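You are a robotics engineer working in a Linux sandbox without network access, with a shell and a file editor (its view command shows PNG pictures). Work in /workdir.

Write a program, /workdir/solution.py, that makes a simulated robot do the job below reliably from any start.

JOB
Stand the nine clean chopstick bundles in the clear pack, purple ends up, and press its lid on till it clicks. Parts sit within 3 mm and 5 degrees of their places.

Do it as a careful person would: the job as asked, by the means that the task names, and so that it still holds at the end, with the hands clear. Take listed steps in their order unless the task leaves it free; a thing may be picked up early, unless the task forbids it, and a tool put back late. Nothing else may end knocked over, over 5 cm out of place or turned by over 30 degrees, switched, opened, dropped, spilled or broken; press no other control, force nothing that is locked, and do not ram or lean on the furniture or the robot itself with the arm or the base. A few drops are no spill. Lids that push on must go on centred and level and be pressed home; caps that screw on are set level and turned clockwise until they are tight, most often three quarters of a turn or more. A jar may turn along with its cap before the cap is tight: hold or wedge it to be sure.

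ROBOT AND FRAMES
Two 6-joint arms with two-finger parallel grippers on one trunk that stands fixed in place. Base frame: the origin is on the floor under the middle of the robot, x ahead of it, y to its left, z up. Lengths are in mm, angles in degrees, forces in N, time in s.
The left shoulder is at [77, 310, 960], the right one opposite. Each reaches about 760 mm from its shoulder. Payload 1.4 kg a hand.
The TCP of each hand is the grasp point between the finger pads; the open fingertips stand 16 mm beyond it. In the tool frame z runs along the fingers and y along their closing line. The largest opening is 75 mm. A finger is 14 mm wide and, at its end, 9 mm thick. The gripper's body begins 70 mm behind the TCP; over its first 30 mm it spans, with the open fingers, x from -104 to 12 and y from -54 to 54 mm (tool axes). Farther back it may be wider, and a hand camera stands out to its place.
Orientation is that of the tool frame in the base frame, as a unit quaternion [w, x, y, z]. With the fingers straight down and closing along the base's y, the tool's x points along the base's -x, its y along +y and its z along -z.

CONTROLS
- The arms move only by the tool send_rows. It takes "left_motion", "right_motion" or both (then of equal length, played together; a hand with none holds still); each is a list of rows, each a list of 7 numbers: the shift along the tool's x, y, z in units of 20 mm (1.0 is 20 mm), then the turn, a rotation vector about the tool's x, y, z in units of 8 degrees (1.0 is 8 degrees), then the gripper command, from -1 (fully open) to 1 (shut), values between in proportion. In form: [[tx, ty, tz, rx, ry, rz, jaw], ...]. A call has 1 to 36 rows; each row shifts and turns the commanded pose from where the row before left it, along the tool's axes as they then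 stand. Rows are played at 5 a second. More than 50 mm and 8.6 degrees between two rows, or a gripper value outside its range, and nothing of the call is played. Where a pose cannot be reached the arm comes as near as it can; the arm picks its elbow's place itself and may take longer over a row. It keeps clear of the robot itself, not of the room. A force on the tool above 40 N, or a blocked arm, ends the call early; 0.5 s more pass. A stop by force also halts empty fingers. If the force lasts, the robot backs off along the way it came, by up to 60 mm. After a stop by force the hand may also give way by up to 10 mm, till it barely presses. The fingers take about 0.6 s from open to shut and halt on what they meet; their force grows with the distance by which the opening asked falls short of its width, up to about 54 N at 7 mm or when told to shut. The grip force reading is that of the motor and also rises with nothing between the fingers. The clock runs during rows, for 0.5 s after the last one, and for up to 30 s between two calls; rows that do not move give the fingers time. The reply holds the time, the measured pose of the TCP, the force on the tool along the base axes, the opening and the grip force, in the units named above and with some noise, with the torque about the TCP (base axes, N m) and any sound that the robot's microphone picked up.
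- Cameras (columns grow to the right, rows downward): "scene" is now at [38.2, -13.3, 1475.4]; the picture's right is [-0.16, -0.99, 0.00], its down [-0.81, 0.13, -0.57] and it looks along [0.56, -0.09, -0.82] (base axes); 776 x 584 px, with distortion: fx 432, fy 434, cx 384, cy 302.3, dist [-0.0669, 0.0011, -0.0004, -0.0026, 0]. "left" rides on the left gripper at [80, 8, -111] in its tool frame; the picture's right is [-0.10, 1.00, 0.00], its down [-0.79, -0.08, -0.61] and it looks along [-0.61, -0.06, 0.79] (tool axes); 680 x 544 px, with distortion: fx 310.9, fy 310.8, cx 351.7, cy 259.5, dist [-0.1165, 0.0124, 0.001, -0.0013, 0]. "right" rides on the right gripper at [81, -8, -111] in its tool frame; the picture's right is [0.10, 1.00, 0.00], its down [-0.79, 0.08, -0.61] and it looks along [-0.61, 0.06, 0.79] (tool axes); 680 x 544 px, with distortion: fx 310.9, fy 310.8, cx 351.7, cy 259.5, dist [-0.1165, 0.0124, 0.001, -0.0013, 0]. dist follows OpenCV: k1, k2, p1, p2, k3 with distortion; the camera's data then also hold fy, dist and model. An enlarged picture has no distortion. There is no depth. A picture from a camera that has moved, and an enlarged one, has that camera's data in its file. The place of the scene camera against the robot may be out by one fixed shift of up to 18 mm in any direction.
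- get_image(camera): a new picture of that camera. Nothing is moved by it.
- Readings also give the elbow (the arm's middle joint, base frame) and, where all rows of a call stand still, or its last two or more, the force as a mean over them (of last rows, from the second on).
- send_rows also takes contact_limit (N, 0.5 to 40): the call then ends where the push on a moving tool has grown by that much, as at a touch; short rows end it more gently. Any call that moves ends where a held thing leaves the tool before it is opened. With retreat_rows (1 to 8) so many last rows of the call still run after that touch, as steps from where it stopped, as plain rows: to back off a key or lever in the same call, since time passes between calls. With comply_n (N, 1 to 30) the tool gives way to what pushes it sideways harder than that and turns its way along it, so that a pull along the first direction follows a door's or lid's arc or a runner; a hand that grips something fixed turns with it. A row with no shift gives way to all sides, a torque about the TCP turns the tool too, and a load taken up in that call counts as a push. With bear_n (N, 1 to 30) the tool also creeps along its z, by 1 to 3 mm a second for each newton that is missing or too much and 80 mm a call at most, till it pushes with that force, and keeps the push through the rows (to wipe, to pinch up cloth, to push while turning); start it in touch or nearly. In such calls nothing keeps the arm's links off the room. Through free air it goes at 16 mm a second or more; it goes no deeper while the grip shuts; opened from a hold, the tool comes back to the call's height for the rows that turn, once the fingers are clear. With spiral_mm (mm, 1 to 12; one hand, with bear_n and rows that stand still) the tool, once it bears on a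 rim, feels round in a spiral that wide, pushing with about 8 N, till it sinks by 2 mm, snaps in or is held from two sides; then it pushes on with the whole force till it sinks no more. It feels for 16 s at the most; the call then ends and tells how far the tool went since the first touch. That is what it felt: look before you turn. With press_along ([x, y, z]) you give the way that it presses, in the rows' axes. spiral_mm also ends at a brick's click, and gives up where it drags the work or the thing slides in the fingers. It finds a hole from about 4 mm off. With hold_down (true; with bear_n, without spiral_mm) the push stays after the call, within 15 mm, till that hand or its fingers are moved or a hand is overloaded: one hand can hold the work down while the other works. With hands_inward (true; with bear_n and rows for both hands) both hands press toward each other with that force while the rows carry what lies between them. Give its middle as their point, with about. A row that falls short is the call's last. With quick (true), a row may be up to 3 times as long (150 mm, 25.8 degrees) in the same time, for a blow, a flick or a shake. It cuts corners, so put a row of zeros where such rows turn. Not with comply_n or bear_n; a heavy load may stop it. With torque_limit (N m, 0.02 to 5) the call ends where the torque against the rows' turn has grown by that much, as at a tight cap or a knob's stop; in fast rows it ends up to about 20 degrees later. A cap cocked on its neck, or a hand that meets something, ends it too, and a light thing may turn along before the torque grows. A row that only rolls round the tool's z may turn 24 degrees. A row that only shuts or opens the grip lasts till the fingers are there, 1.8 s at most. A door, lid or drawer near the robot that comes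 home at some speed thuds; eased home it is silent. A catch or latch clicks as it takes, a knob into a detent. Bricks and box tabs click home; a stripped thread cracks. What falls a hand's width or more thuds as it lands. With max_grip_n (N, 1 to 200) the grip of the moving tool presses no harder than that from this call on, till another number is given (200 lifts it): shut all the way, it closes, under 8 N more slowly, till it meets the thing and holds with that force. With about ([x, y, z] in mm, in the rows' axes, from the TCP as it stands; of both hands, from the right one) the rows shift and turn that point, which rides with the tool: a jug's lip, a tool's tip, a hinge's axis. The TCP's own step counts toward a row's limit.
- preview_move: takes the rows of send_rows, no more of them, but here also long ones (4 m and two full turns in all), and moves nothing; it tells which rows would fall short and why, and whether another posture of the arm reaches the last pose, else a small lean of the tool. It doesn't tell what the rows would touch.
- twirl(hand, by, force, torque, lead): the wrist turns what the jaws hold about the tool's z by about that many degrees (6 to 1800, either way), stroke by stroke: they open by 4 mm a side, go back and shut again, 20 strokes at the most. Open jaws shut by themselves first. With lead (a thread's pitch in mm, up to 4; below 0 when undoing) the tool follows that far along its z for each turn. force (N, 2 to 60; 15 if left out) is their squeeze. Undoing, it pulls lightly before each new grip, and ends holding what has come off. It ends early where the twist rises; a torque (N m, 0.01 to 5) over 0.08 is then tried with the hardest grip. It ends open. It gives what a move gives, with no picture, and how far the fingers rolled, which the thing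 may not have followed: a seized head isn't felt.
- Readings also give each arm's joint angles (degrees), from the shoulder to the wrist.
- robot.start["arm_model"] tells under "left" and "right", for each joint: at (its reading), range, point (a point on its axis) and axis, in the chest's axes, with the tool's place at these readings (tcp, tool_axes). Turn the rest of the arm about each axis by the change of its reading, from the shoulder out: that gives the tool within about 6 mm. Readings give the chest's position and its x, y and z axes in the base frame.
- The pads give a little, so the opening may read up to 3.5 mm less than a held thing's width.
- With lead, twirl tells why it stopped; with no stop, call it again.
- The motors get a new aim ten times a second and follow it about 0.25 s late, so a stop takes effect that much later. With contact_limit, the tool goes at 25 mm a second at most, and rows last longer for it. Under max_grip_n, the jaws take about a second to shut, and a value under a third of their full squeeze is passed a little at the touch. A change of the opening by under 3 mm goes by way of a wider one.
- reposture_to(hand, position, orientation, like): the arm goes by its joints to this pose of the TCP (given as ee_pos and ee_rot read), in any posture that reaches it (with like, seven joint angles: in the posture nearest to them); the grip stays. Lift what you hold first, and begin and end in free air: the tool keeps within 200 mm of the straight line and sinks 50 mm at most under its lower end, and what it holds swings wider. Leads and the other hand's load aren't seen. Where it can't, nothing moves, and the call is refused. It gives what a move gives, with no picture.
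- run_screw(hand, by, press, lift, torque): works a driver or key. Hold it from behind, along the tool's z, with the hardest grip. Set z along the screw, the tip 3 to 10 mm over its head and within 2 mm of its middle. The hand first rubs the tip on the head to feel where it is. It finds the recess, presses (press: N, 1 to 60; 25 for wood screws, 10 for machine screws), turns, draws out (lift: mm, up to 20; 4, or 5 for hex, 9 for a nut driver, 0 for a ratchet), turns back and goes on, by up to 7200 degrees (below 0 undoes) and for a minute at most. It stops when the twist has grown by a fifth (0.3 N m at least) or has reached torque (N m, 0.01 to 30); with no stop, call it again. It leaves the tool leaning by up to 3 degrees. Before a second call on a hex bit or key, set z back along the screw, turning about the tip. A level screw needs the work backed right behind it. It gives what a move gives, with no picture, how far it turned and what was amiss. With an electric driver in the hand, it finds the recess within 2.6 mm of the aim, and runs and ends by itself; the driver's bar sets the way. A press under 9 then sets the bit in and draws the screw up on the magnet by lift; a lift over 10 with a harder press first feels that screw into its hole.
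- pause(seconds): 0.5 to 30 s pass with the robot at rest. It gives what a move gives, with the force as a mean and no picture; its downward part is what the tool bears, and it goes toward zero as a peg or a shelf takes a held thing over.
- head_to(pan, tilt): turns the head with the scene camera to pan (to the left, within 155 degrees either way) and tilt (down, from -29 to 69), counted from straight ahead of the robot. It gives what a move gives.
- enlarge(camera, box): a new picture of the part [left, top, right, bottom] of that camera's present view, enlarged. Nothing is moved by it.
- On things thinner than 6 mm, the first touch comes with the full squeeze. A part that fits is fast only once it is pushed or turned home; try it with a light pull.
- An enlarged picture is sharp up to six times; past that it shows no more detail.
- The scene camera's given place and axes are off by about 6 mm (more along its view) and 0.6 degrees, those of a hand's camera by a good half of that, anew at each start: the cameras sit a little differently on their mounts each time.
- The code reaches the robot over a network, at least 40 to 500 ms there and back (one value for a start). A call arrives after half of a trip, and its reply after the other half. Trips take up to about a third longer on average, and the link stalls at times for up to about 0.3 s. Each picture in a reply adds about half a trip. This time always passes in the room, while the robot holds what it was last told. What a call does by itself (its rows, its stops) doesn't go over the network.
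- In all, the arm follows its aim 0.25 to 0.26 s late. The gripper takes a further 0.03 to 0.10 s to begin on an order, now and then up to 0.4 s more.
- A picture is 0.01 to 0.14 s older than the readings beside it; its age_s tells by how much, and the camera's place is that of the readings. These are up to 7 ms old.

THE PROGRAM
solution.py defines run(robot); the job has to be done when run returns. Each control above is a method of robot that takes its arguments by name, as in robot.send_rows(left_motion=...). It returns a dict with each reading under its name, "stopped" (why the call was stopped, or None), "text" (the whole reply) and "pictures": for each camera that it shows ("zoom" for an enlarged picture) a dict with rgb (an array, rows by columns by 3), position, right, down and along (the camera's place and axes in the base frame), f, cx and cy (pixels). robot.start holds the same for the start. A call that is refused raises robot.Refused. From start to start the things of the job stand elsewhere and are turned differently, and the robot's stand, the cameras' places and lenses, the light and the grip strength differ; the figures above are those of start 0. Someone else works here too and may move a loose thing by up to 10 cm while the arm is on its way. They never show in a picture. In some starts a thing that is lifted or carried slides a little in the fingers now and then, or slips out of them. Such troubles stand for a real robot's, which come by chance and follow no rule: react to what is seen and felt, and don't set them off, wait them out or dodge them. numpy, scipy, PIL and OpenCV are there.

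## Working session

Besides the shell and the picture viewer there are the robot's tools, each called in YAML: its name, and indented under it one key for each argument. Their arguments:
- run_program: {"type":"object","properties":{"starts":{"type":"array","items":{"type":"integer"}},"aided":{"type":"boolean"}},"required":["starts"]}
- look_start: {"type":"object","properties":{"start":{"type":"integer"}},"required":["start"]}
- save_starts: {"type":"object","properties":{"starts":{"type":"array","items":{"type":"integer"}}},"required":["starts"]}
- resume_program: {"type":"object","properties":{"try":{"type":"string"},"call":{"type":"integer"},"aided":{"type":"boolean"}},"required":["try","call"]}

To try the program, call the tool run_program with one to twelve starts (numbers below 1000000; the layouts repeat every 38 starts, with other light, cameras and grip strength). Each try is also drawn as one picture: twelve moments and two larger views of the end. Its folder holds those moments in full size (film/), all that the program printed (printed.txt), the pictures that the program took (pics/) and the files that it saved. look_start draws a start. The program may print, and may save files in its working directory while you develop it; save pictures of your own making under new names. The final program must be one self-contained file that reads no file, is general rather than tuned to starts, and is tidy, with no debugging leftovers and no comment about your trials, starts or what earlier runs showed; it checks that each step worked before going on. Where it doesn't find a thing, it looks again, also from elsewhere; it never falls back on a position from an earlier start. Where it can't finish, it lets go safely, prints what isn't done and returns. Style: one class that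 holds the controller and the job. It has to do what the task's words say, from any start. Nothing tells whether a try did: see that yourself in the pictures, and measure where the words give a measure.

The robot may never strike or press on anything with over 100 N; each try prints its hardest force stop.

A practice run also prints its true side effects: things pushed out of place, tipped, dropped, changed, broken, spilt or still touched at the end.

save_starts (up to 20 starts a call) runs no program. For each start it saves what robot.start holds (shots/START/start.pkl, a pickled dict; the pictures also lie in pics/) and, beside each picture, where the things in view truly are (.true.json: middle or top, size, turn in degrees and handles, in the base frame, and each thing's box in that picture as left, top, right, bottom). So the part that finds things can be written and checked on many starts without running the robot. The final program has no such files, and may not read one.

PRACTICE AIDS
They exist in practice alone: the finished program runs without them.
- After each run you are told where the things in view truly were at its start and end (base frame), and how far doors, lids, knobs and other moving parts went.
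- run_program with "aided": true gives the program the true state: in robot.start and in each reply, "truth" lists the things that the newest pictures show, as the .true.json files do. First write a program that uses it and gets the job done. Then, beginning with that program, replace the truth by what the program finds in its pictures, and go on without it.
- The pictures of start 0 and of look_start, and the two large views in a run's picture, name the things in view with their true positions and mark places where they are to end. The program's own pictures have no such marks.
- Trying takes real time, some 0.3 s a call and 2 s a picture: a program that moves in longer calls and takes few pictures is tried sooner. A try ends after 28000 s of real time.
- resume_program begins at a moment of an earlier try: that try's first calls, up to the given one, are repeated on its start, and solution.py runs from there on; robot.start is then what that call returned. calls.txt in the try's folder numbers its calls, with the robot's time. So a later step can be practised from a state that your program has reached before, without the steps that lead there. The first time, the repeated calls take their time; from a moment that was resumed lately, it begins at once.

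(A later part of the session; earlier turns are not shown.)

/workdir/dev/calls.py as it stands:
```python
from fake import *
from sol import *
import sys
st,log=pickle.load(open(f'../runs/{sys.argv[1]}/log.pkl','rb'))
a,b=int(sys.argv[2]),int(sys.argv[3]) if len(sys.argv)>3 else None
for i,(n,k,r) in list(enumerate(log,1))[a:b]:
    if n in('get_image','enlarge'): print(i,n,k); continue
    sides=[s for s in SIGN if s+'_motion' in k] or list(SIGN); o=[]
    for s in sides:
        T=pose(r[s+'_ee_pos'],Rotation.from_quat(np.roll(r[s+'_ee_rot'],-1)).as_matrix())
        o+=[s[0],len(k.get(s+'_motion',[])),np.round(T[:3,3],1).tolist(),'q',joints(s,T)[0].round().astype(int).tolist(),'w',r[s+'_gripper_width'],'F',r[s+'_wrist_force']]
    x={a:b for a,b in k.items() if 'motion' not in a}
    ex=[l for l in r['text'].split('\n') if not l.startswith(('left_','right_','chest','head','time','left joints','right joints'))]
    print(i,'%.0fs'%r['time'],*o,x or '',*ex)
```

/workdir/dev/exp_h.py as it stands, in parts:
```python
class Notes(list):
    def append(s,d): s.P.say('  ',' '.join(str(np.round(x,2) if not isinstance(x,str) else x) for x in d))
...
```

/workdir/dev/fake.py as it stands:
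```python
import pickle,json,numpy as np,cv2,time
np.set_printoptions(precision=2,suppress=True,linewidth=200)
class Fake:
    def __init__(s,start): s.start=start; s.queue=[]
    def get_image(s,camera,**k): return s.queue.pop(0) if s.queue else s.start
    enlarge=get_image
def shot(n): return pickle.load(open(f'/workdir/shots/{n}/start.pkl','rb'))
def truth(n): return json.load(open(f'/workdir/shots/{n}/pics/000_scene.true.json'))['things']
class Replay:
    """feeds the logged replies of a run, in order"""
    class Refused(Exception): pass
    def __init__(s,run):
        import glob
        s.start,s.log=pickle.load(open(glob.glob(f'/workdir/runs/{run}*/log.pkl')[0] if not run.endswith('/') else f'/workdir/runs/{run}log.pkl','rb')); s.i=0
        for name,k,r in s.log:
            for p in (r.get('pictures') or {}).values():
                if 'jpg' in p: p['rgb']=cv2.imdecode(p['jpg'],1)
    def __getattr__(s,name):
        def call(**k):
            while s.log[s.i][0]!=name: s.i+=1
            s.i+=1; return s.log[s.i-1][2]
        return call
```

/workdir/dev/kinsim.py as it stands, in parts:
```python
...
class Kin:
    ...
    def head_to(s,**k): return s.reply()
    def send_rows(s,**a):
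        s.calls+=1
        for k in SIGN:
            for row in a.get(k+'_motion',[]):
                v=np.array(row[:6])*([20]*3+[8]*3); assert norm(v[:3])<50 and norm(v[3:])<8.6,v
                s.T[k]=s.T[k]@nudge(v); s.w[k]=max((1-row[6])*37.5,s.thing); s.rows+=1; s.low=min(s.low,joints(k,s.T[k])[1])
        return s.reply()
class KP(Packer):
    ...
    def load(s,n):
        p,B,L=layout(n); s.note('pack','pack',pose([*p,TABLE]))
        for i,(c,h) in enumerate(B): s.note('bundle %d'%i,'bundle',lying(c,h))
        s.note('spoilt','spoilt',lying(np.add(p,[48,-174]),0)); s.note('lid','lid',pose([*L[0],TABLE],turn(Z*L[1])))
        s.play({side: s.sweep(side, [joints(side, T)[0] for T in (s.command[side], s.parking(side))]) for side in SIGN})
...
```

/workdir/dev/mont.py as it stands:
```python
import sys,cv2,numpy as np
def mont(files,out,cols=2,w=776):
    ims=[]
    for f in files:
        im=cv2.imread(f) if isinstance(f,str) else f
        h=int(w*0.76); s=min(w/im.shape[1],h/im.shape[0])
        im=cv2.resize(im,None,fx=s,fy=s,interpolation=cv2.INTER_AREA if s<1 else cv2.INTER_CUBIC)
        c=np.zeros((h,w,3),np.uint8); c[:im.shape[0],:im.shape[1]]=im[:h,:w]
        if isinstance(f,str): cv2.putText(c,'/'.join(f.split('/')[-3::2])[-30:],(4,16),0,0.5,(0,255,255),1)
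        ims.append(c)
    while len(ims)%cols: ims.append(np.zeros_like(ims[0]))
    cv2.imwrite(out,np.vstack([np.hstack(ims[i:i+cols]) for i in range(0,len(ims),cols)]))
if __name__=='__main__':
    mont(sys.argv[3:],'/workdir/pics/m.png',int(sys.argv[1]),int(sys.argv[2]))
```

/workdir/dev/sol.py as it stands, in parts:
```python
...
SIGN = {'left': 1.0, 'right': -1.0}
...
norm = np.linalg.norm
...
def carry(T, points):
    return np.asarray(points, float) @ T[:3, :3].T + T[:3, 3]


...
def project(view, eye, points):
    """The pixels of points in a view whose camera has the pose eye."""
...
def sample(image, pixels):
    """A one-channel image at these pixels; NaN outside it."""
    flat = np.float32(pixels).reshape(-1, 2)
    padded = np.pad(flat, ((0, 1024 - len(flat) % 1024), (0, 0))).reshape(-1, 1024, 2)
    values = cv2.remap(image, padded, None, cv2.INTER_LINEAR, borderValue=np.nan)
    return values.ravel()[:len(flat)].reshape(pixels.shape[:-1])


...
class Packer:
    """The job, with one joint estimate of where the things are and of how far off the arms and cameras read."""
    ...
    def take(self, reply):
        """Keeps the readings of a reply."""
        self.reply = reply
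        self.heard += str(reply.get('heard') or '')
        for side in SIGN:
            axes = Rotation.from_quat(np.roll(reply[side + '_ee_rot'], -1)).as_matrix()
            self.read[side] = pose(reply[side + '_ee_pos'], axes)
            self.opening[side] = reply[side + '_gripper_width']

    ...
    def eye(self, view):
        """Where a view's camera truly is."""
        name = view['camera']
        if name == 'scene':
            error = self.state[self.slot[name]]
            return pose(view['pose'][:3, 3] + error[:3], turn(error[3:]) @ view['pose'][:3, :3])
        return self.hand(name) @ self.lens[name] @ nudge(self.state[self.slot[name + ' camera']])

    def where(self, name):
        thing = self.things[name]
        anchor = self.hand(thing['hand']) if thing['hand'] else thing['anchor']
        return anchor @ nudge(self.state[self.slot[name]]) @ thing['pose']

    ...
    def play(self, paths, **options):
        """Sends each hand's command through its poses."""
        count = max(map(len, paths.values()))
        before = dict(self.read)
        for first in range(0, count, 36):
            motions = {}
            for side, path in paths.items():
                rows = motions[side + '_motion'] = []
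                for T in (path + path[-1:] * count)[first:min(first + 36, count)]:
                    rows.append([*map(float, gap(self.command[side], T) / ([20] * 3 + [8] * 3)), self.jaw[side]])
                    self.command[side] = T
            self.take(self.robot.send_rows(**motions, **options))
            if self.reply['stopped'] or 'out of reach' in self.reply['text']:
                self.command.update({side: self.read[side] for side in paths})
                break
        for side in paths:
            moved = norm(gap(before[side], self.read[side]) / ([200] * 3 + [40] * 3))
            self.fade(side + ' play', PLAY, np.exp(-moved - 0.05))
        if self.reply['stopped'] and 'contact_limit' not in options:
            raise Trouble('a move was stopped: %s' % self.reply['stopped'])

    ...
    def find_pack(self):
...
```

View /workdir/pics/m.png

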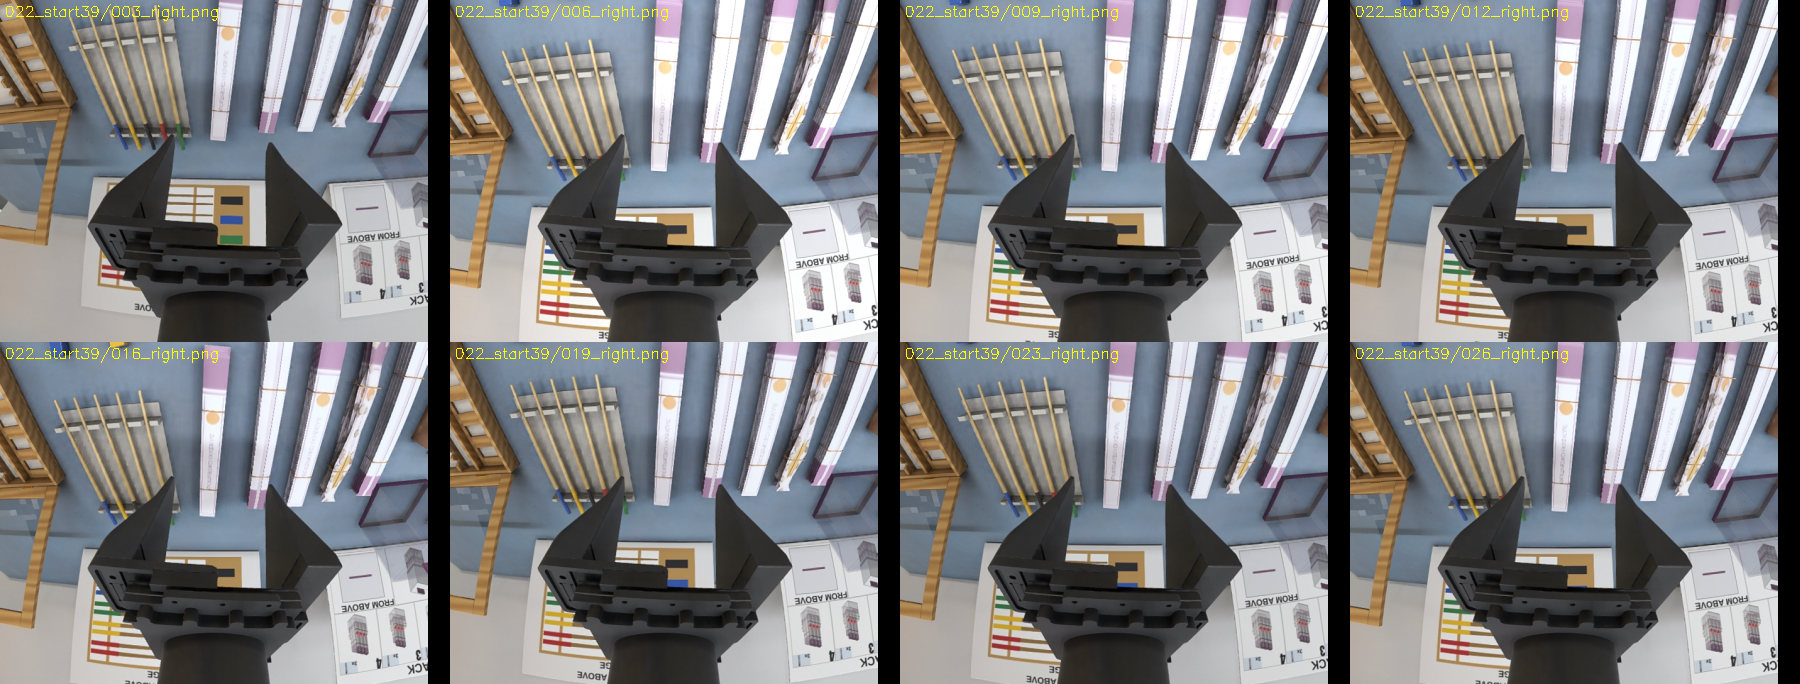

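```bash
cd /workdir; awk '$1>=505 && $1<=660' runs/021_start43/notes.txt | grep -v ' rim ' | cut -c1-170 | head -40; awk '$1>=505 && $1<=660' runs/021_start43/notes.txt | grep ' rim ' | wc -l;  grep -E 'press|seat' runs/021_start49/notes.txt | cut -c1-150; (cd dev; python3 calls.py 021_start43 646 659 | cut -c1-170); grep -E "^(79|8[0-9]|17[3-9]|31[5-9]|32[0-3]|467|47[0-3]) " runs/021_start66/notes.txt | cut -c1-170
```

```text
505    deep [ 0.7 -0.9 46.1]
509    stands 0.43 0.03
511 measure ['left'] lid fa8 ne9 ta5 moved [-3.6  1.9  0.   0.   0.  -0.1]
513 measure ['left'] lid ta6 moved [-0.3  0.8  0.  -0.  -0.   0.4]
521 measure ['left', 'scene'] lid ne9 ta7 moved [-1.4 -0.5 -0.4 -0.2 -0.4  0. ]
542 measure ['scene'] lid ne9 ta6 moved [ 1.3 -0.6  0.3 -0.1 -0.1  0. ]
550 measure ['scene'] lid ne9 ta6 moved [ 0.9 -0.4 -0.1 -0.1  0.   0.1]
556 measure ['scene'] lid ne9 ta7 moved [-0.1 -0.4 -0.2 -0.2  0.   0.1]
570 measure ['scene'] lid ne9 ta7 moved [-0.2 -0.  -0.1 -0.  -0.1  0.1]
582 measure ['scene'] lid ne9 ta7 moved [ 0.2 -0.3  0.5 -0.1 -0.   0.1]
588 measure ['scene'] lid ne7 ta6 moved [-1.7  1.1 -1.6  0.3 -0.  -0.1]
603 measure ['scene'] lid ne9 ta6 moved [ 0.9  0.1  0.6  0.1 -0.  -0. ]
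614 measure ['scene'] lid ne9 ta6 moved [ 1.2 -0.5  0.8 -0.2 -0.1  0.1]
624 measure ['scene'] lid ne9 ta6 moved [-1.1  0.9 -0.9  0.2 -0.  -0.1]
630 measure ['scene'] lid ne5 ta7 moved [ 0.7 -0.6  0.4 -0.2  0.   0. ]
648    press [-10.5  -0.1  -0.3   0.4  -0.8   0.4] [-1.8  2.9  6.9] 
649    press [-10.7  -0.6   0.1   0.4  -1.    0.9] [-2.6  2.9  9.3] 
650    press [-10.3  -0.4   0.1   0.4  -1.    1.1] [-2.   3.7 10.2] 
651    press [-10.3   0.3   0.1   0.2  -1.2   1.5] [-0.7  2.  12.7] 
652    press [-10.3   0.6   0.4   0.1  -1.1   1.5] [-2.3  2.2 13.3] 
653    press [-10.2   0.7   1.   -0.1  -1.    1.6] [-1.9  2.1 14.7] 
654    press [-10.4   0.5   0.9  -0.2  -1.2   2.2] [-2.3  1.8 16.4] 
655    press [-9.7  0.8  1.  -0.2 -1.   1.9] [-2.   2.1 17.2] 
656    press [-10.4   1.5  -0.1  -0.3  -1.    2. ] [-1.5  1.4 18.1] 
657    press [-10.2   1.2  -0.   -0.3  -1.1   1.9] [-1.7  1.3 20.3] 
658    TROUBLE a move was stopped: stopped in row 3 (left hand): the arm was blocked; the commanded pose is now the measured one
659 measure ['scene'] lid ne9 ta6 moved [ 4.4  2.7 -0.5  0.8 -1.5 -0.2]
660    press [-10.8   0.3   0.4  -0.   -0.    0. ] [-0.9 -0.4  5.3] 
118
459    press [-7.4 -0.  -1.8 -0.1 -0.8  0.3] [-0.3  1.7  4.4] 
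460    press [-10.3  -0.1  -2.1  -0.1  -0.9   0.6] [-1.8  2.5  3.6] 
461    press [-9.9  0.5 -2.7  0.5 -1.1  0.9] [-2.8  4.1  7.8] 
462    press [-10.3   0.8  -2.3   0.5  -1.1   1. ] [-2.   5.6  9.3] 
463    press [-9.5  0.6 -1.6  0.3 -1.3  1.1] [-2.6  6.1 11.2] snap
464    press [-10.7   0.9  -0.4   0.5  -1.3   1.2] [-3.2  5.8 14.3] snap
469    seat [ 0.5  0.2 -0.4 -0.   0.  -0.2]
647 1139s l 2 [439.1, -102.0, 1018.5] q [-32, 30, 103, -43, -56, -5] w 2.9 F [-0.5, 1.1, 4.1] 
648 1140s l 3 [439.0, -101.9, 1018.1] q [-32, 31, 104, -45, -56, -6] w 3.3 F [-1.8, 2.9, 6.9] 
649 1142s l 3 [438.5, -102.3, 1017.8] q [-32, 31, 104, -46, -56, -6] w 3.2 F [-2.6, 2.9, 9.3] 
650 1143s l 3 [438.7, -102.2, 1017.1] q [-32, 31, 104, -46, -56, -6] w 3.2 F [-2.0, 3.7, 10.2] 
651 1144s l 3 [439.4, -102.3, 1016.4] q [-32, 31, 104, -47, -56, -6] w 3.0 F [-0.7, 2.0, 12.7] 
652 1145s l 3 [439.7, -102.6, 1015.7] q [-32, 31, 104, -47, -56, -6] w 3.1 F [-2.3, 2.2, 13.3] 
653 1146s l 3 [439.8, -103.1, 1014.8] q [-32, 31, 104, -46, -56, -6] w 3.5 F [-1.9, 2.1, 14.7] 
654 1147s l 3 [439.6, -103.0, 1014.2] q [-32, 31, 105, -47, -56, -5] w 3.6 F [-2.3, 1.8, 16.4] 
655 1149s l 3 [439.9, -103.1, 1012.9] q [-32, 31, 105, -47, -56, -5] w 3.6 F [-2.0, 2.1, 17.2] 
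656 1150s l 3 [440.6, -102.0, 1012.3] q [-32, 31, 105, -47, -56, -5] w 3.5 F [-1.5, 1.4, 18.1] 
657 1151s l 3 [440.3, -102.1, 1011.5] q [-32, 31, 105, -48, -56, -5] w 3.5 F [-1.7, 1.3, 20.3] 
658 1153s l 3 [438.9, -104.2, 1018.0] q [-32, 31, 105, -50, -56, -8] w 3.3 F [1.1, -0.3, 5.4]  heard: snap stops so far: 1 stopped in row 3 (left hand): the arm was block
659 enlarge {'camera': 'scene', 'box': [326, 179, 532, 334]}
79 measure ['right'] ck:|1:|2:|3:|4:99|5:|6:299|7:39|8:|id:876
79    TROUBLE a bundle is not where it was
84 measure ['scene', 'scene', 'scene'] ck:9|0:999|1:999|2:999|3:899|4:969|5:699|6:999|7:185
85 measure ['scene'] lid fa9 ta7 moved [-3.4 -1.7 -0.   0.   0.  -0.1]
86    stands 0.09 0.08
88 measure ['right'] ck:|0:799|1:99|2:599|3:|4:999|5:|6:|id:785
173 measure ['right'] ck:|2:|3:00|4:|5:9|6:997|id:99
173    TROUBLE a bundle is not where it was
178 measure ['scene', 'scene', 'scene'] ck:9|0:999|1:999|2:969|3:699|4:999|6:185
179 measure ['scene'] lid fa8 ta9 moved [-2.1 -3.7 -0.  -0.  -0.   5.1]
315 measure ['right'] ck:|2:|3:399|4:998|id:89
315    TROUBLE a bundle is not where it was
320 measure ['scene', 'scene', 'scene'] ck:9|0:969|1:699|2:999|4:285
321 measure ['scene'] lid fa8 ta9 moved [-0.1 -1.9 -0.  -0.  -0.   5. ]
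322    stands 0.06 0.1
467    stands 0.5 0.08
467    TROUBLE no clean bundle is found
471 measure ['scene', 'scene', 'scene'] ck:9|0:185
472 measure ['scene'] lid fa9 ta9 moved [-0.1 -2.1 -0.  -0.  -0.1  5.3]
473    stands 0.09 0.09
473    TROUBLE no clean bundle is found
```

```bash
cd /workdir; python3 - <<'E'
import pickle
st,log=pickle.load(open('runs/021_start43/log.pkl','rb'))
for i in (4,520,542,550,556,570,582,588,603,614,624,630,659):
    print(i,[(t['name'][6:],t['centre'],t['yaw'],t['tilt']) for t in log[i-1][2]['truth'] if t['name'] in('clear lid','clear pack')])
E
awk '$1>=538 && $1<=584' runs/021_start43/notes.txt | grep ' rim ' | cut -c1-100;  awk '$1>=630 && $1<=648' runs/021_start43/notes.txt | grep ' rim ' | cut -c1-100; python3 dev/mont.py 3 600 runs/021_start43/o_542.jpg runs/021_start43/o_588.jpg runs/021_start43/o_630.jpg runs/021_start66/o_315.jpg runs/021_start66/o_319.jpg runs/021_start66/o_079.jpg
```

```text
4 [('lid', [658.0, -124.0, 822.0], 83.0, 0)]
520 [('lid', [441.0, 25.0, 1089.0], 108.0, 2), ('pack', [436.0, -99.0, 818.0], -90.0, 0)]
542 [('lid', [439.0, -100.0, 982.0], 90.0, 1), ('pack', [436.0, -99.0, 818.0], -90.0, 0)]
550 [('lid', [433.0, -97.0, 976.0], 91.0, 2), ('pack', [436.0, -99.0, 818.0], -90.0, 0)]
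556 [('lid', [438.0, -102.0, 995.0], 90.0, 1), ('pack', [436.0, -99.0, 818.0], -90.0, 0)]
570 [('lid', [434.0, -99.0, 979.0], 90.0, 2), ('pack', [436.0, -99.0, 818.0], -90.0, 0)]
582 [('lid', [435.0, -99.0, 971.0], 90.0, 2), ('pack', [435.0, -98.0, 819.0], -90.0, 1)]
588 [('lid', [437.0, -104.0, 995.0], 90.0, 2), ('pack', [435.0, -99.0, 818.0], -90.0, 0)]
603 [('lid', [433.0, -94.0, 976.0], 90.0, 3), ('pack', [435.0, -99.0, 818.0], -90.0, 0)]
614 [('lid', [433.0, -100.0, 975.0], 90.0, 2), ('pack', [435.0, -99.0, 818.0], -90.0, 0)]
624 [('lid', [437.0, -96.0, 978.0], 90.0, 2), ('pack', [435.0, -99.0, 818.0], -90.0, 0)]
630 [('lid', [442.0, -104.0, 998.0], 90.0, 1), ('pack', [435.0, -99.0, 818.0], -90.0, 0)]
659 [('lid', [434.0, -100.0, 949.0], 90.0, 1), ('pack', [435.0, -101.0, 818.0], -90.0, 0)]
538    rim [ -1.    1.3 176.2] [-0.1 -0.4  0.3] 20
539    rim [  1.5  -1.4 173.6] [-0.1  0.3 -0.4] 5
540    rim [  0.5  -0.9 167.5] [-0.1  0.2 -0.2] 10
541    rim [  1.3  -0.4 162.6] [-0.1  0.2 -0.2] 5
542    rim [  1.9   0.9 162.9] [-0.   0.1 -0.4] 0
543    rim [ -1.    1.8 158.4] [ 0.1 -0.2  0.1] 5
544    rim [ -0.2   1.2 152.5] [ 0.1 -0.3  0.2] 5
545    rim [  1.6  -0.2 152.5] [ 0.1  0.1 -0.3] 5
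546    rim [  2.1  -1.1 152.8] [ 0.1  0.4 -0.7] 10
547    rim [  2.5  -3.1 153.1] [-0.   1.1 -1.2] 15
548    rim [  2.6  -3.5 153.2] [-0.   1.5 -1.3] 20
550    rim [ -9.    6.1 158.1] [ 0.2 -1.5  2.2] 0
551    rim [ -0.9   1.6 164.3] [-0.  -0.6  0.5] 5
552    rim [  3.5  -2.1 166.6] [ 0.1  0.2 -0.6] 10
553    rim [  0.8  -0.6 160.5] [ 0.1  0.1 -0.3] 15
554    rim [ -0.1  -0.1 156.3] [ 0.1  0.1 -0.3] 20
556    rim [ -1.6   1.  176.6] [ 0.1 -0.7  0.9] 0
557    rim [ -0.4  -0.3 176.4] [ 0.2 -0.3  0.2] 5
558    rim [ -2.7  -0.  171.8] [ 0.1 -0.2  0.4] 10
559    rim [ -3.4   0.5 169.7] [-0.1 -0.2  0.2] 5
560    rim [ -1.3  -1.1 170.8] [-0.1  0.3 -0.5] 10
561    rim [ -1.2  -0.5 168.6] [ 0.1  0.3 -0.6] 15
562    rim [ -2.9   0.7 162.9] [-0.   0.2 -0.5] 5
563    rim [ -2.9   0.1 158.6] [-0.1  0.2 -0.1] 5
564    rim [ -1.7  -0.9 154. ] [-0.   0.2 -0.2] 5
565    rim [ -0.1  -0.9 152.1] [ 0.1  0.4 -0.5] 5
566    rim [ -0.6  -3.  152.7] [-0.1  0.9 -0.9] 10
567    rim [  0.2  -2.4 152.4] [-0.1  1.  -1. ] 15
568    rim [  0.4  -2.4 152.3] [-0.2  1.2 -1.1] 20
570    rim [ -6.8   4.7 160.2] [ 0.3 -1.5  1.9] 0
571    rim [ -4.2   2.2 163.2] [-0.  -1.   1.1] 5
572    rim [  2.1  -2.3 165.2] [ 0.3 -0.1 -0.4] 10
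573    rim [  3.3  -3.4 163.2] [ 0.1  0.2 -0.7] 15
574    rim [  0.4  -1.9 157.1] [-0.1 -0.  -0.3] 20
575    rim [ -0.3  -1.6 154.2] [ 0.1 -0.  -0.2] 5
576    rim [  0.2  -3.  151.9] [-0.   0.2 -0.3] 10
577    rim [  1.5  -4.  151.9] [ 0.1  0.6 -0.6] 5
578    rim [  2.1  -4.8 152.2] [-0.   1.  -0.9] 10
579    rim [  2.7  -4.9 152.6] [-0.1  1.5 -1.2] 15
580    rim [  2.4  -5.2 152.3] [-0.   1.6 -1.2] 20
582    rim [ -5.6   5.4 153.2] [ 0.3 -1.9  1.7] 0
583    rim [ -3.4   2.  158.5] [ 0.2 -1.1  1.2] 5
584    rim [  0.8  -1.2 159.4] [-0.2 -0.3  0.3] 10
630    rim [  3.3  -2.4 179.1] [-0.1 -0.4  0.7] 0
631    rim [ -1.6   1.2 177.8] [ 0.1 -0.5  0.6] 5
632    rim [ -1.3   1.8 173.7] [ 0.3 -0.1  0.1] 10
633    rim [ -3.1   3.4 168.1] [ 0.3 -0.1  0.2] 5
634    rim [ -2.    3.4 168.1] [ 0.  -0.  -0.2] 5
635    rim [ -2.9   2.8 165.9] [ 0.   0.1 -0.4] 10
636    rim [ -2.    1.8 165.5] [-0.1  0.4 -0.9] 15
637    rim [ -2.3   2.  163. ] [ 0.   0.4 -1. ] 20
638    rim [ -4.1   2.9 156.1] [-0.   0.3 -0.4] 5
639    rim [ -2.6   3.4 151.2] [ 0.1  0.1 -0.4] 5
640    rim [ -2.7   2.8 147.1] [ 0.2  0.3 -0.4] 5
641    rim [ -3.8   3.3 140.2] [-0.2 -0.1  0.1] 5
642    rim [ -3.5   3.2 137.5] [-0.2 -0.1  0.2] 5
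643    rim [ -3.3   2.6 133.1] [-0.2 -0.   0. ] 10
644    rim [ -3.1   1.2 130.8] [-0.1  0.4 -0.2] 5
645    rim [ -2.    1.4 130.7] [-0.2  0.8 -0.5] 10
646    rim [ -1.4   1.3 130.6] [-0.2  0.9 -0.8] 15
647    rim [ -0.9   1.3 130.4] [-0.2  1.  -0.9] 20
```

View /workdir/pics/m.png

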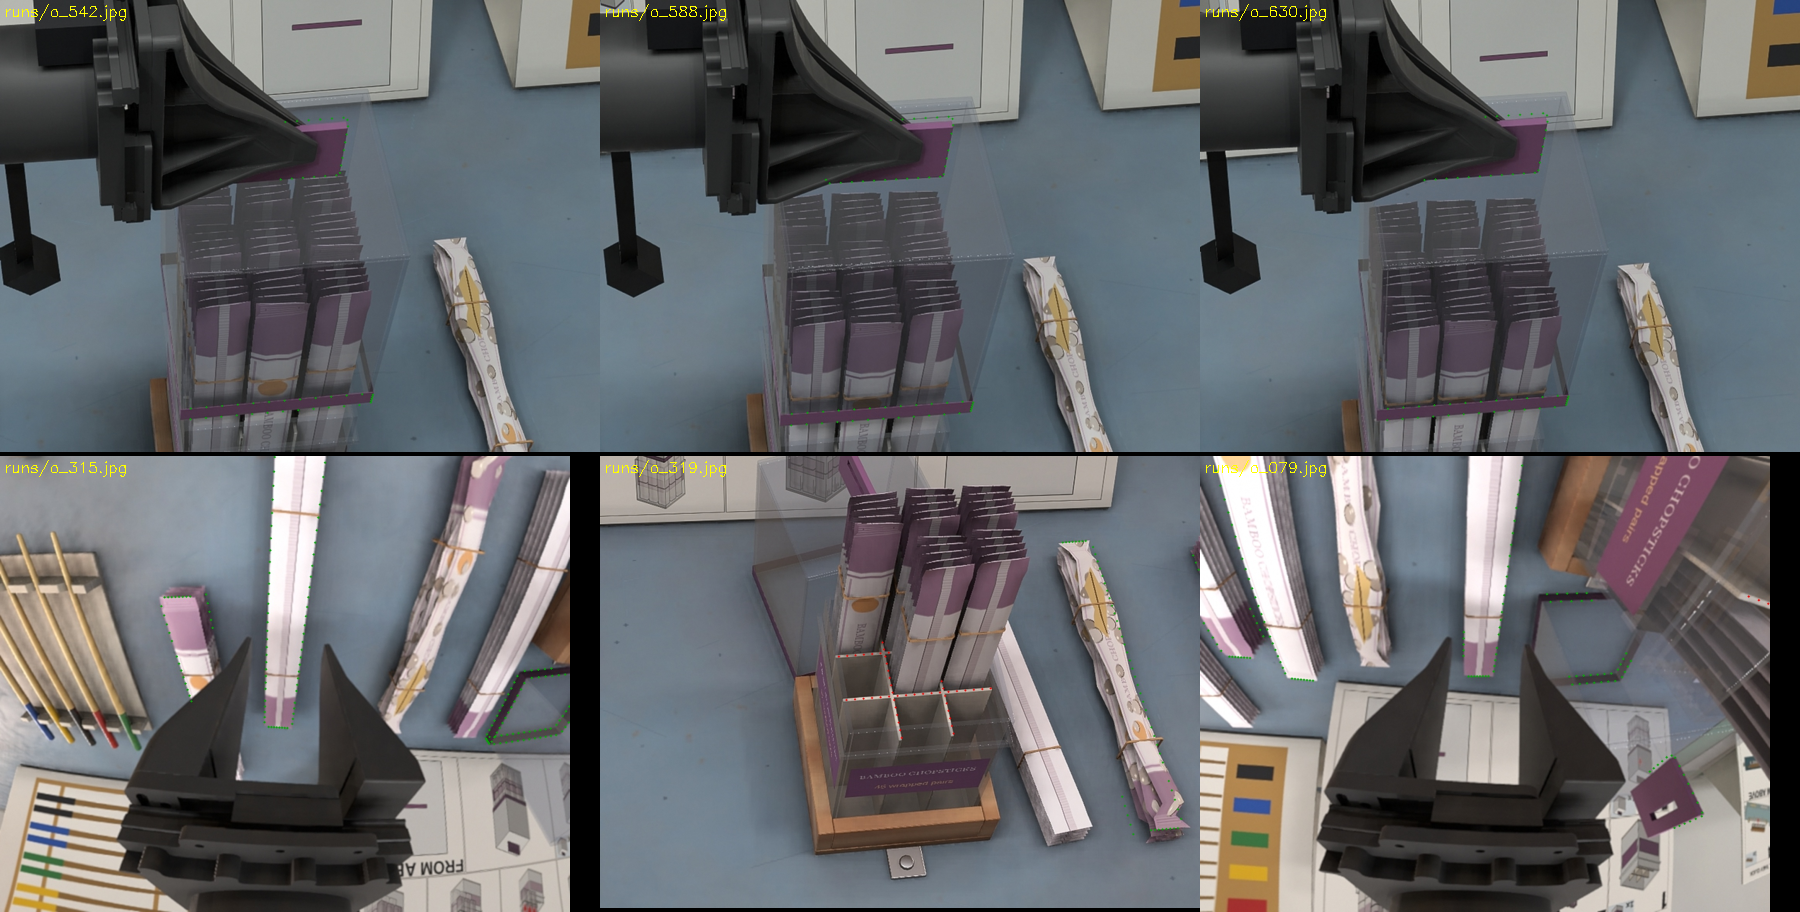

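```bash
cd /workdir/dev; cat > m4.py <<'E'
from fake import *
from sol import *
import glob,sys
np.set_printoptions(precision=0)
for f in sorted(glob.glob('../runs/%s*/log.pkl'%sys.argv[1])):
    st,log=pickle.load(open(f,'rb')); last=st; tot=0; big=0; seq=[]
    for n,k,r in log:
        if n!='send_rows': continue
        for s in SIGN:
            if s+'_motion' in k and 1.5<last[s+'_gripper_width']<28 and k[s+'_motion'][0][6]==1:
                d=sum(norm(row[:3]) for row in k[s+'_motion'])*20; tot+=d
                if d>130: big+=d; seq.append(int(d))
        last=r
    notes=open(f.replace('log.pkl','notes.txt')).read()
    print(f[8:19],int(tot),int(big),'tries',notes.count(' foot ')//2,'in',notes.count(' deep '),'meets',notes.count(' meet '),seq[:26])
rp=Replay('021_start62/'); P=Packer(rp); P.debug=[]; P.take(rp.send_rows()); P.take(rp.head_to()); P.find_pack()
x=np.arange(-220,420,10.); print(P.where('pack')[:3,3])
for y in (-90,95,450):
    pts=carry(P.where('pack'),np.c_[x,np.full_like(x,y),0*x]); px=project(P.whole,P.eye(P.whole),pts)
    print(y,[(int(a),int(100*b)) for a,b in zip(x,sample(P.whole['warm'],px))][3:13])
E
python3 m4.py 021
```

```text
021_start39 9527 6673 tries 9 in 8 meets 14 [428, 198, 643, 197, 287, 214, 451, 208, 231, 525, 412, 502, 202, 221, 651, 233, 489, 281, 292]
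021_start43 15890 8673 tries 14 in 9 meets 15 [386, 149, 159, 681, 222, 448, 173, 434, 190, 206, 476, 183, 212, 649, 661, 326, 476, 229, 484, 1032, 142, 745]
021_start46 11618 8979 tries 9 in 9 meets 14 [544, 206, 170, 830, 181, 529, 252, 211, 426, 137, 228, 738, 219, 530, 226, 253, 588, 315, 438, 537, 539, 737, 133]
021_start49 13018 9772 tries 9 in 9 meets 15 [380, 161, 192, 855, 230, 558, 214, 566, 476, 316, 292, 1228, 144, 470, 222, 294, 636, 234, 499, 237, 309, 816, 434]
021_start53 1906 1525 tries 1 in 1 meets 2 [287, 351, 713, 173]
021_start57 13176 10415 tries 9 in 9 meets 14 [492, 161, 205, 647, 248, 402, 504, 502, 780, 131, 202, 745, 423, 653, 204, 392, 586, 428, 604, 538, 292, 633, 174, 457]
021_start62 11551 8951 tries 8 in 8 meets 14 [558, 133, 544, 155, 466, 166, 179, 448, 216, 280, 1360, 152, 439, 183, 398, 658, 372, 565, 484, 1050, 135]
021_start66 10900 7206 tries 11 in 8 meets 15 [420, 198, 328, 220, 410, 200, 325, 485, 236, 217, 1020, 219, 684, 187, 560, 204, 283, 676, 141, 183]
[ 437. -101.  740.]
-90 [(-190, 50), (-180, 50), (-170, 50), (-160, 50), (-150, 50), (-140, 44), (-130, -12), (-120, -8), (-110, -13), (-100, -15)]
95 [(-190, 50), (-180, 50), (-170, 50), (-160, 50), (-150, 50), (-140, 38), (-130, -17), (-120, -20), (-110, -22), (-100, -22)]
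450 [(-190, 50), (-180, 50), (-170, 50), (-160, 50), (-150, 50), (-140, 50), (-130, 21), (-120, 19), (-110, 15), (-100, 19)]
```

```bash
cd /workdir; ls; wc -l src/*.py; cat dev/mk.sh; cat src/a_head.py
```

```text
__pycache__
dev
pics
runs
shots
solution.py
src
start0
  226 src/a_head.py
   95 src/b_edges.py
  229 src/c_core.py
  112 src/d_move.py
   69 src/e_survey.py
  141 src/f_pick.py
   96 src/g_fill.py
  204 src/h_lid.py
   42 src/i_work.py
 1214 total
#!/bin/bash
# usage: mk.sh [exp]  -> builds dev/sol.py and solution.py
cd /workdir; cat src/[a-z]_*.py > dev/sol.py
if [ -n "$1" ]; then cat dev/sol.py dev/dbg.py dev/$1.py > solution.py; else cp dev/sol.py solution.py; fi
python3 -m py_compile solution.py
"""Stands nine chopstick bundles in their pack, purple ends up, and presses the lid on.

Lengths are in mm and angles in degrees. A pose is a 4 x 4 matrix in the base frame.
A bundle's z points to its purple end and its x runs across the flat sleeves.
The pack and the lid have their origin on the table, z up, and the lid's x along its tab.
"""
import itertools

import cv2
import numpy as np
from scipy import ndimage
from scipy.spatial.transform import Rotation

SIGN = {'left': 1.0, 'right': -1.0}
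OTHER = {'left': 'right', 'right': 'left'}
TABLE = 740.0
PITCH = 31.0            # from cell to cell
DIVIDER_TOP = 129.0     # heights above the table
PACK_RIM = 148.0
PACK_FLOOR = 12.0
LID_SEAT = 126.0
LID_HEIGHT = 131.0      # without its tab
TAB = np.array([28.0, 2.0, 17.0])       # half sizes
CARDS = 320.0           # how far behind the pack the instruction cards stand
HALF_LENGTH = 120.0     # of a bundle
SAG = np.array([0.05, 0.08, 0.23, 0.85])        # how far the joints yield unread, for each N m
PLAY = [0.4] * 3 + [0.1] * 3                    # what no model of the arm foretells
X, Y, Z = np.eye(3)
inv = np.linalg.inv
norm = np.linalg.norm


def turn(vector):
    return cv2.Rodrigues(np.radians(np.asarray(vector, float)))[0]


def pose(place=(0, 0, 0), axes=np.eye(3)):
    T = np.eye(4)
    T[:3, :3], T[:3, 3] = axes, place
    return T


def nudge(step):
    """The pose for three shifts and a rotation vector."""
    return pose(step[:3], turn(step[3:6]))


def gap(A, B):
    """The step that leads from pose A to pose B, along A's axes."""
    D = inv(A) @ B
    return np.r_[D[:3, 3], Rotation.from_matrix(D[:3, :3]).as_rotvec(degrees=True)]


def carry(T, points):
    return np.asarray(points, float) @ T[:3, :3].T + T[:3, 3]


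def unit(vectors):
    return vectors / (norm(vectors, axis=-1, keepdims=True) + 1e-12)


def pointing(heading, dip, roll=0):
    """Tool axes for fingers that point along a heading and dip below the level."""
    return turn(Z * heading) @ turn(Y * (90 + dip)) @ turn(Z * roll)


def box(T, x, y, z):
    """A solid, as its middle's pose and its half sizes, from three spans along T's axes."""
    spans = np.array([x, y, z], float)
    return T @ pose(spans.mean(1)), np.abs(np.diff(spans)[:, 0]) / 2


def grid(*spans):
    """Points about 2 mm apart, from a span or a single value for each axis."""
    steps = [np.linspace(np.min(span), np.max(span), int(np.ptp(span) / 2) + 1) for span in spans]
    return np.stack(np.meshgrid(*steps), -1).reshape(-1, 3)


def links(side, q):
    """The tool's pose, and the four points from shoulder to wrist, at these joint angles."""
    axes, place, points = turn(Z * q[0]), np.array([60, 300 * SIGN[side], 960]), []
    for bend, link in zip((0, q[1], q[2] - 90, q[3]), ([20, 0, 0], [0, 0, 264], [245, 0, 60], [74, 0, 0])):
        axes = axes @ turn(Y * bend)
        place = place + axes @ link
        points.append(place)
    axes = axes @ pointing(q[4], 0, q[5])
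    return pose(place + axes @ [44, 0, 166.3], axes), np.array(points)


def joints(side, T):
    """The joint angles for a tool pose, and how far they keep from their limits."""
    upper, fore = 264, np.hypot(245, 60)
    wrist = carry(T, [-44, 0, -166.3]) - [60, 300 * SIGN[side], 960]
    swing = np.degrees(np.arctan2(wrist[1], wrist[0]))
    axes = turn(Z * -swing) @ T[:3, :3]
    dip = np.arctan2(-axes[2, 2], axes[0, 2])
    out, up = norm(wrist[:2]) - 20 - 74 * np.cos(dip), wrist[2] + 74 * np.sin(dip)
    span = np.hypot(out, up)
    bend = np.arccos(np.clip((span ** 2 - upper ** 2 - fore ** 2) / (2 * upper * fore), -1, 1))
    shoulder = np.degrees(np.arctan2(out, up) - np.arctan2(fore * np.sin(bend), upper + fore * np.cos(bend)))
    elbow = np.degrees(bend + np.arctan2(60, 245))
    pitch = np.degrees(dip) + 90 - shoulder - elbow
    yaw = np.degrees(np.arcsin(np.clip(axes[1, 2], -1, 1)))
    below = np.array([-np.sin(dip), 0, -np.cos(dip)])
    roll = np.degrees(np.arctan2(-below @ axes[:, 1], below @ axes[:, 0]))
    margin = min(118 - shoulder, shoulder + 88, 175 - elbow, upper + fore - span - 4,
                 88 - abs(pitch), 88 - abs(yaw), 118 - abs(roll), 100 - abs(swing))
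    return np.array([swing, shoulder, elbow, pitch, yaw, roll]), margin


def weight_torques(side, q):
    """Roughly what the arm's weight asks of its second to fifth joint, in N m."""
    T, P = links(side, q)
    across = turn(Z * q[0]) @ Y
    axes = [across, across, across, np.cross(unit(P[3] - P[2]), across)]
    places = np.array([(P[0] + P[1]) / 2, (P[1] + P[2]) / 2, P[3], P[3] + T[:3, :3] @ [6, 0, 58]])
    weights = np.array([1.2, 1.0, 0.4, 0.95])[:, None] * -9.8e-3 * Z
    return np.array([np.cross(places[j:] - P[j], weights[j:]).sum(0) @ axes[j] for j in range(4)])


def hand_solids(T, opening):
    half = opening / 2
    solids = [box(T, (-104, 12), (-max(half + 17, 44), max(half + 17, 44)), (-100, -70)),
              box(T, (-82, -6), (-38, 38), (-200, -100)), box(T, (10, 96), (-22, 22), (-135, -97))]
    for way in (1, -1):
        for back, thick, span in ((10, 10, (-4, 16)), (32, 13, (-30, -4)), (70, 16, (-70, -30))):
            solids.append(box(T, (-back, 7), (way * half, way * (half + thick)), span))
    return solids


def arm_solids(side, T):
    q = joints(side, T)[0]
    P, across, solids = links(side, q)[1], turn(Z * q[0]) @ Y, []
    for a, b, r in zip(P, P[1:], (45, 42, 34)):
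        along = unit(b - a)
        solids.append(box(pose(a, np.c_[along, across, np.cross(along, across)]),
                          (-r, norm(b - a) + r), (-r, r), (-r, r)))
    return solids


def thing_solids(kind, T):
    if kind == 'pack':
        return [box(T, (-52, 52), (-52, 52), (0, PACK_RIM)), box(T, (-63, 63), (-63, 63), (0, 42))]
    if kind == 'lid':
        return [box(T, (-52, 52), (-52, 52), (0, LID_HEIGHT)), box(T, (-28, 28), (-2, 2), (LID_HEIGHT, 165))]
    return [box(T, (-12, 12), (-13, 13), (-HALF_LENGTH, HALF_LENGTH))]


def cloud(solids):
    """Points that fill the solids."""
    points = []
    for T, half in solids:
        steps = [np.linspace(-h, h, 2 + int(h / 14)) for h in half]
        points.append(carry(T, np.stack(np.meshgrid(*steps), -1).reshape(-1, 3)))
    return np.vstack(points)


def clearance(points, solids):
    frames, halves = map(np.array, zip(*solids))
    beyond = np.abs((points - frames[:, None, :3, 3]) @ frames[:, :3, :3]) - halves[:, None]
    return (norm(np.maximum(beyond, 0), axis=2) + np.minimum(beyond.max(2), 0)).min()


def hidden(points, eye, solids):
    """Which points lie behind a solid, as seen from the eye."""
    frames, halves = map(np.array, zip(*solids))
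    start = (eye - frames[:, None, :3, 3]) @ frames[:, :3, :3]
    ray = (points - eye) @ frames[:, :3, :3] + 1e-9
    a, b = (-halves[:, None] - start) / ray, (halves[:, None] - start) / ray
    enter, leave = np.minimum(a, b).max(2), np.maximum(a, b).min(2)
    return ((enter < leave) & (enter > 0) & (enter < 0.985)).any(0)


def camera_pose(shot):
    u, _, v = np.linalg.svd(np.c_[shot['right'], shot['down'], shot['along']])
    return pose(shot['position'], u @ v)


def project(view, eye, points):
    """The pixels of points in a view whose camera has the pose eye."""
    x, y, z = np.moveaxis((points - eye[:3, 3]) @ eye[:3, :3], -1, 0)
    x, y = x / np.maximum(z, 1), y / np.maximum(z, 1)
    k1, k2, p1, p2 = view['dist'][:4]
    r = np.minimum(x * x + y * y, 4)
    gain = 1 + k1 * r + k2 * r * r
    bent = [x * gain + 2 * p1 * x * y + p2 * (r + 2 * x * x), y * gain + p1 * (r + 2 * y * y) + 2 * p2 * x * y]
    return np.stack(bent, -1) * view['focal'] + view['centre']


def sample(image, pixels):
    """A one-channel image at these pixels; NaN outside it."""
    flat = np.float32(pixels).reshape(-1, 2)
    padded = np.pad(flat, ((0, 1024 - len(flat) % 1024), (0, 0))).reshape(-1, 1024, 2)
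    values = cv2.remap(image, padded, None, cv2.INTER_LINEAR, borderValue=np.nan)
    return values.ravel()[:len(flat)].reshape(pixels.shape[:-1])


def layers(rgb):
    """How bright, dark, purple, warm and wooden each pixel is."""
    red, green, blue = np.moveaxis(np.log(cv2.GaussianBlur(np.float32(rgb), (0, 0), 0.7) + 12), 2, 0)
    purple = np.minimum((red + blue) / 2 - green, 2 * (blue - green) + 0.15)
    return {'bright': np.float32(rgb[..., 0]) / max(np.percentile(rgb[..., 0], 99), 100).astype(np.float32),
            'dark': np.float32(np.median(green) - green),
            'purple': np.clip(np.minimum(purple, 2 * (red - green) + 0.1) * 3, -0.1, 1),
            'warm': np.clip((red - blue) * 2.5, -0.6, 0.5),
            'wood': np.clip(np.minimum(red - green, green - blue) * 4 - 0.3, 0, 1)}


def strokes(start, end, outward, count):
    """Points along a straight edge, each followed by the edge's direction and its outward normal."""
    points = np.linspace(start, end, count)
    return np.c_[points, np.tile(np.r_[unit(np.subtract(end, start)), outward], (count, 1))]


def find_edges(profiles, offsets, pixel, is_line):
    """Where each profile falls from bright to dark, or has a thin line, and whether it clearly does."""
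    step = offsets[1] - offsets[0]
    blur = max(0.8, 0.8 * pixel / step)
    strength = -2.5 * blur ** (1 + is_line) * ndimage.gaussian_filter1d(
        profiles, blur, axis=1, order=1 + is_line, mode='nearest')
    best = np.clip((strength * np.exp(-0.4 * (offsets / offsets[-1]) ** 2)).argmax(1), 1, len(offsets) - 2)
    before, peak, after = (strength[np.arange(len(best)), best + i] for i in (-1, 0, 1))
    shift = np.clip(0.5 * (before - after) / np.minimum(before - 2 * peak + after, -1e-9), -1, 1)
    return offsets[best] + shift * step, (peak > 0.04) & (best > 1) & (best < len(offsets) - 2)
```

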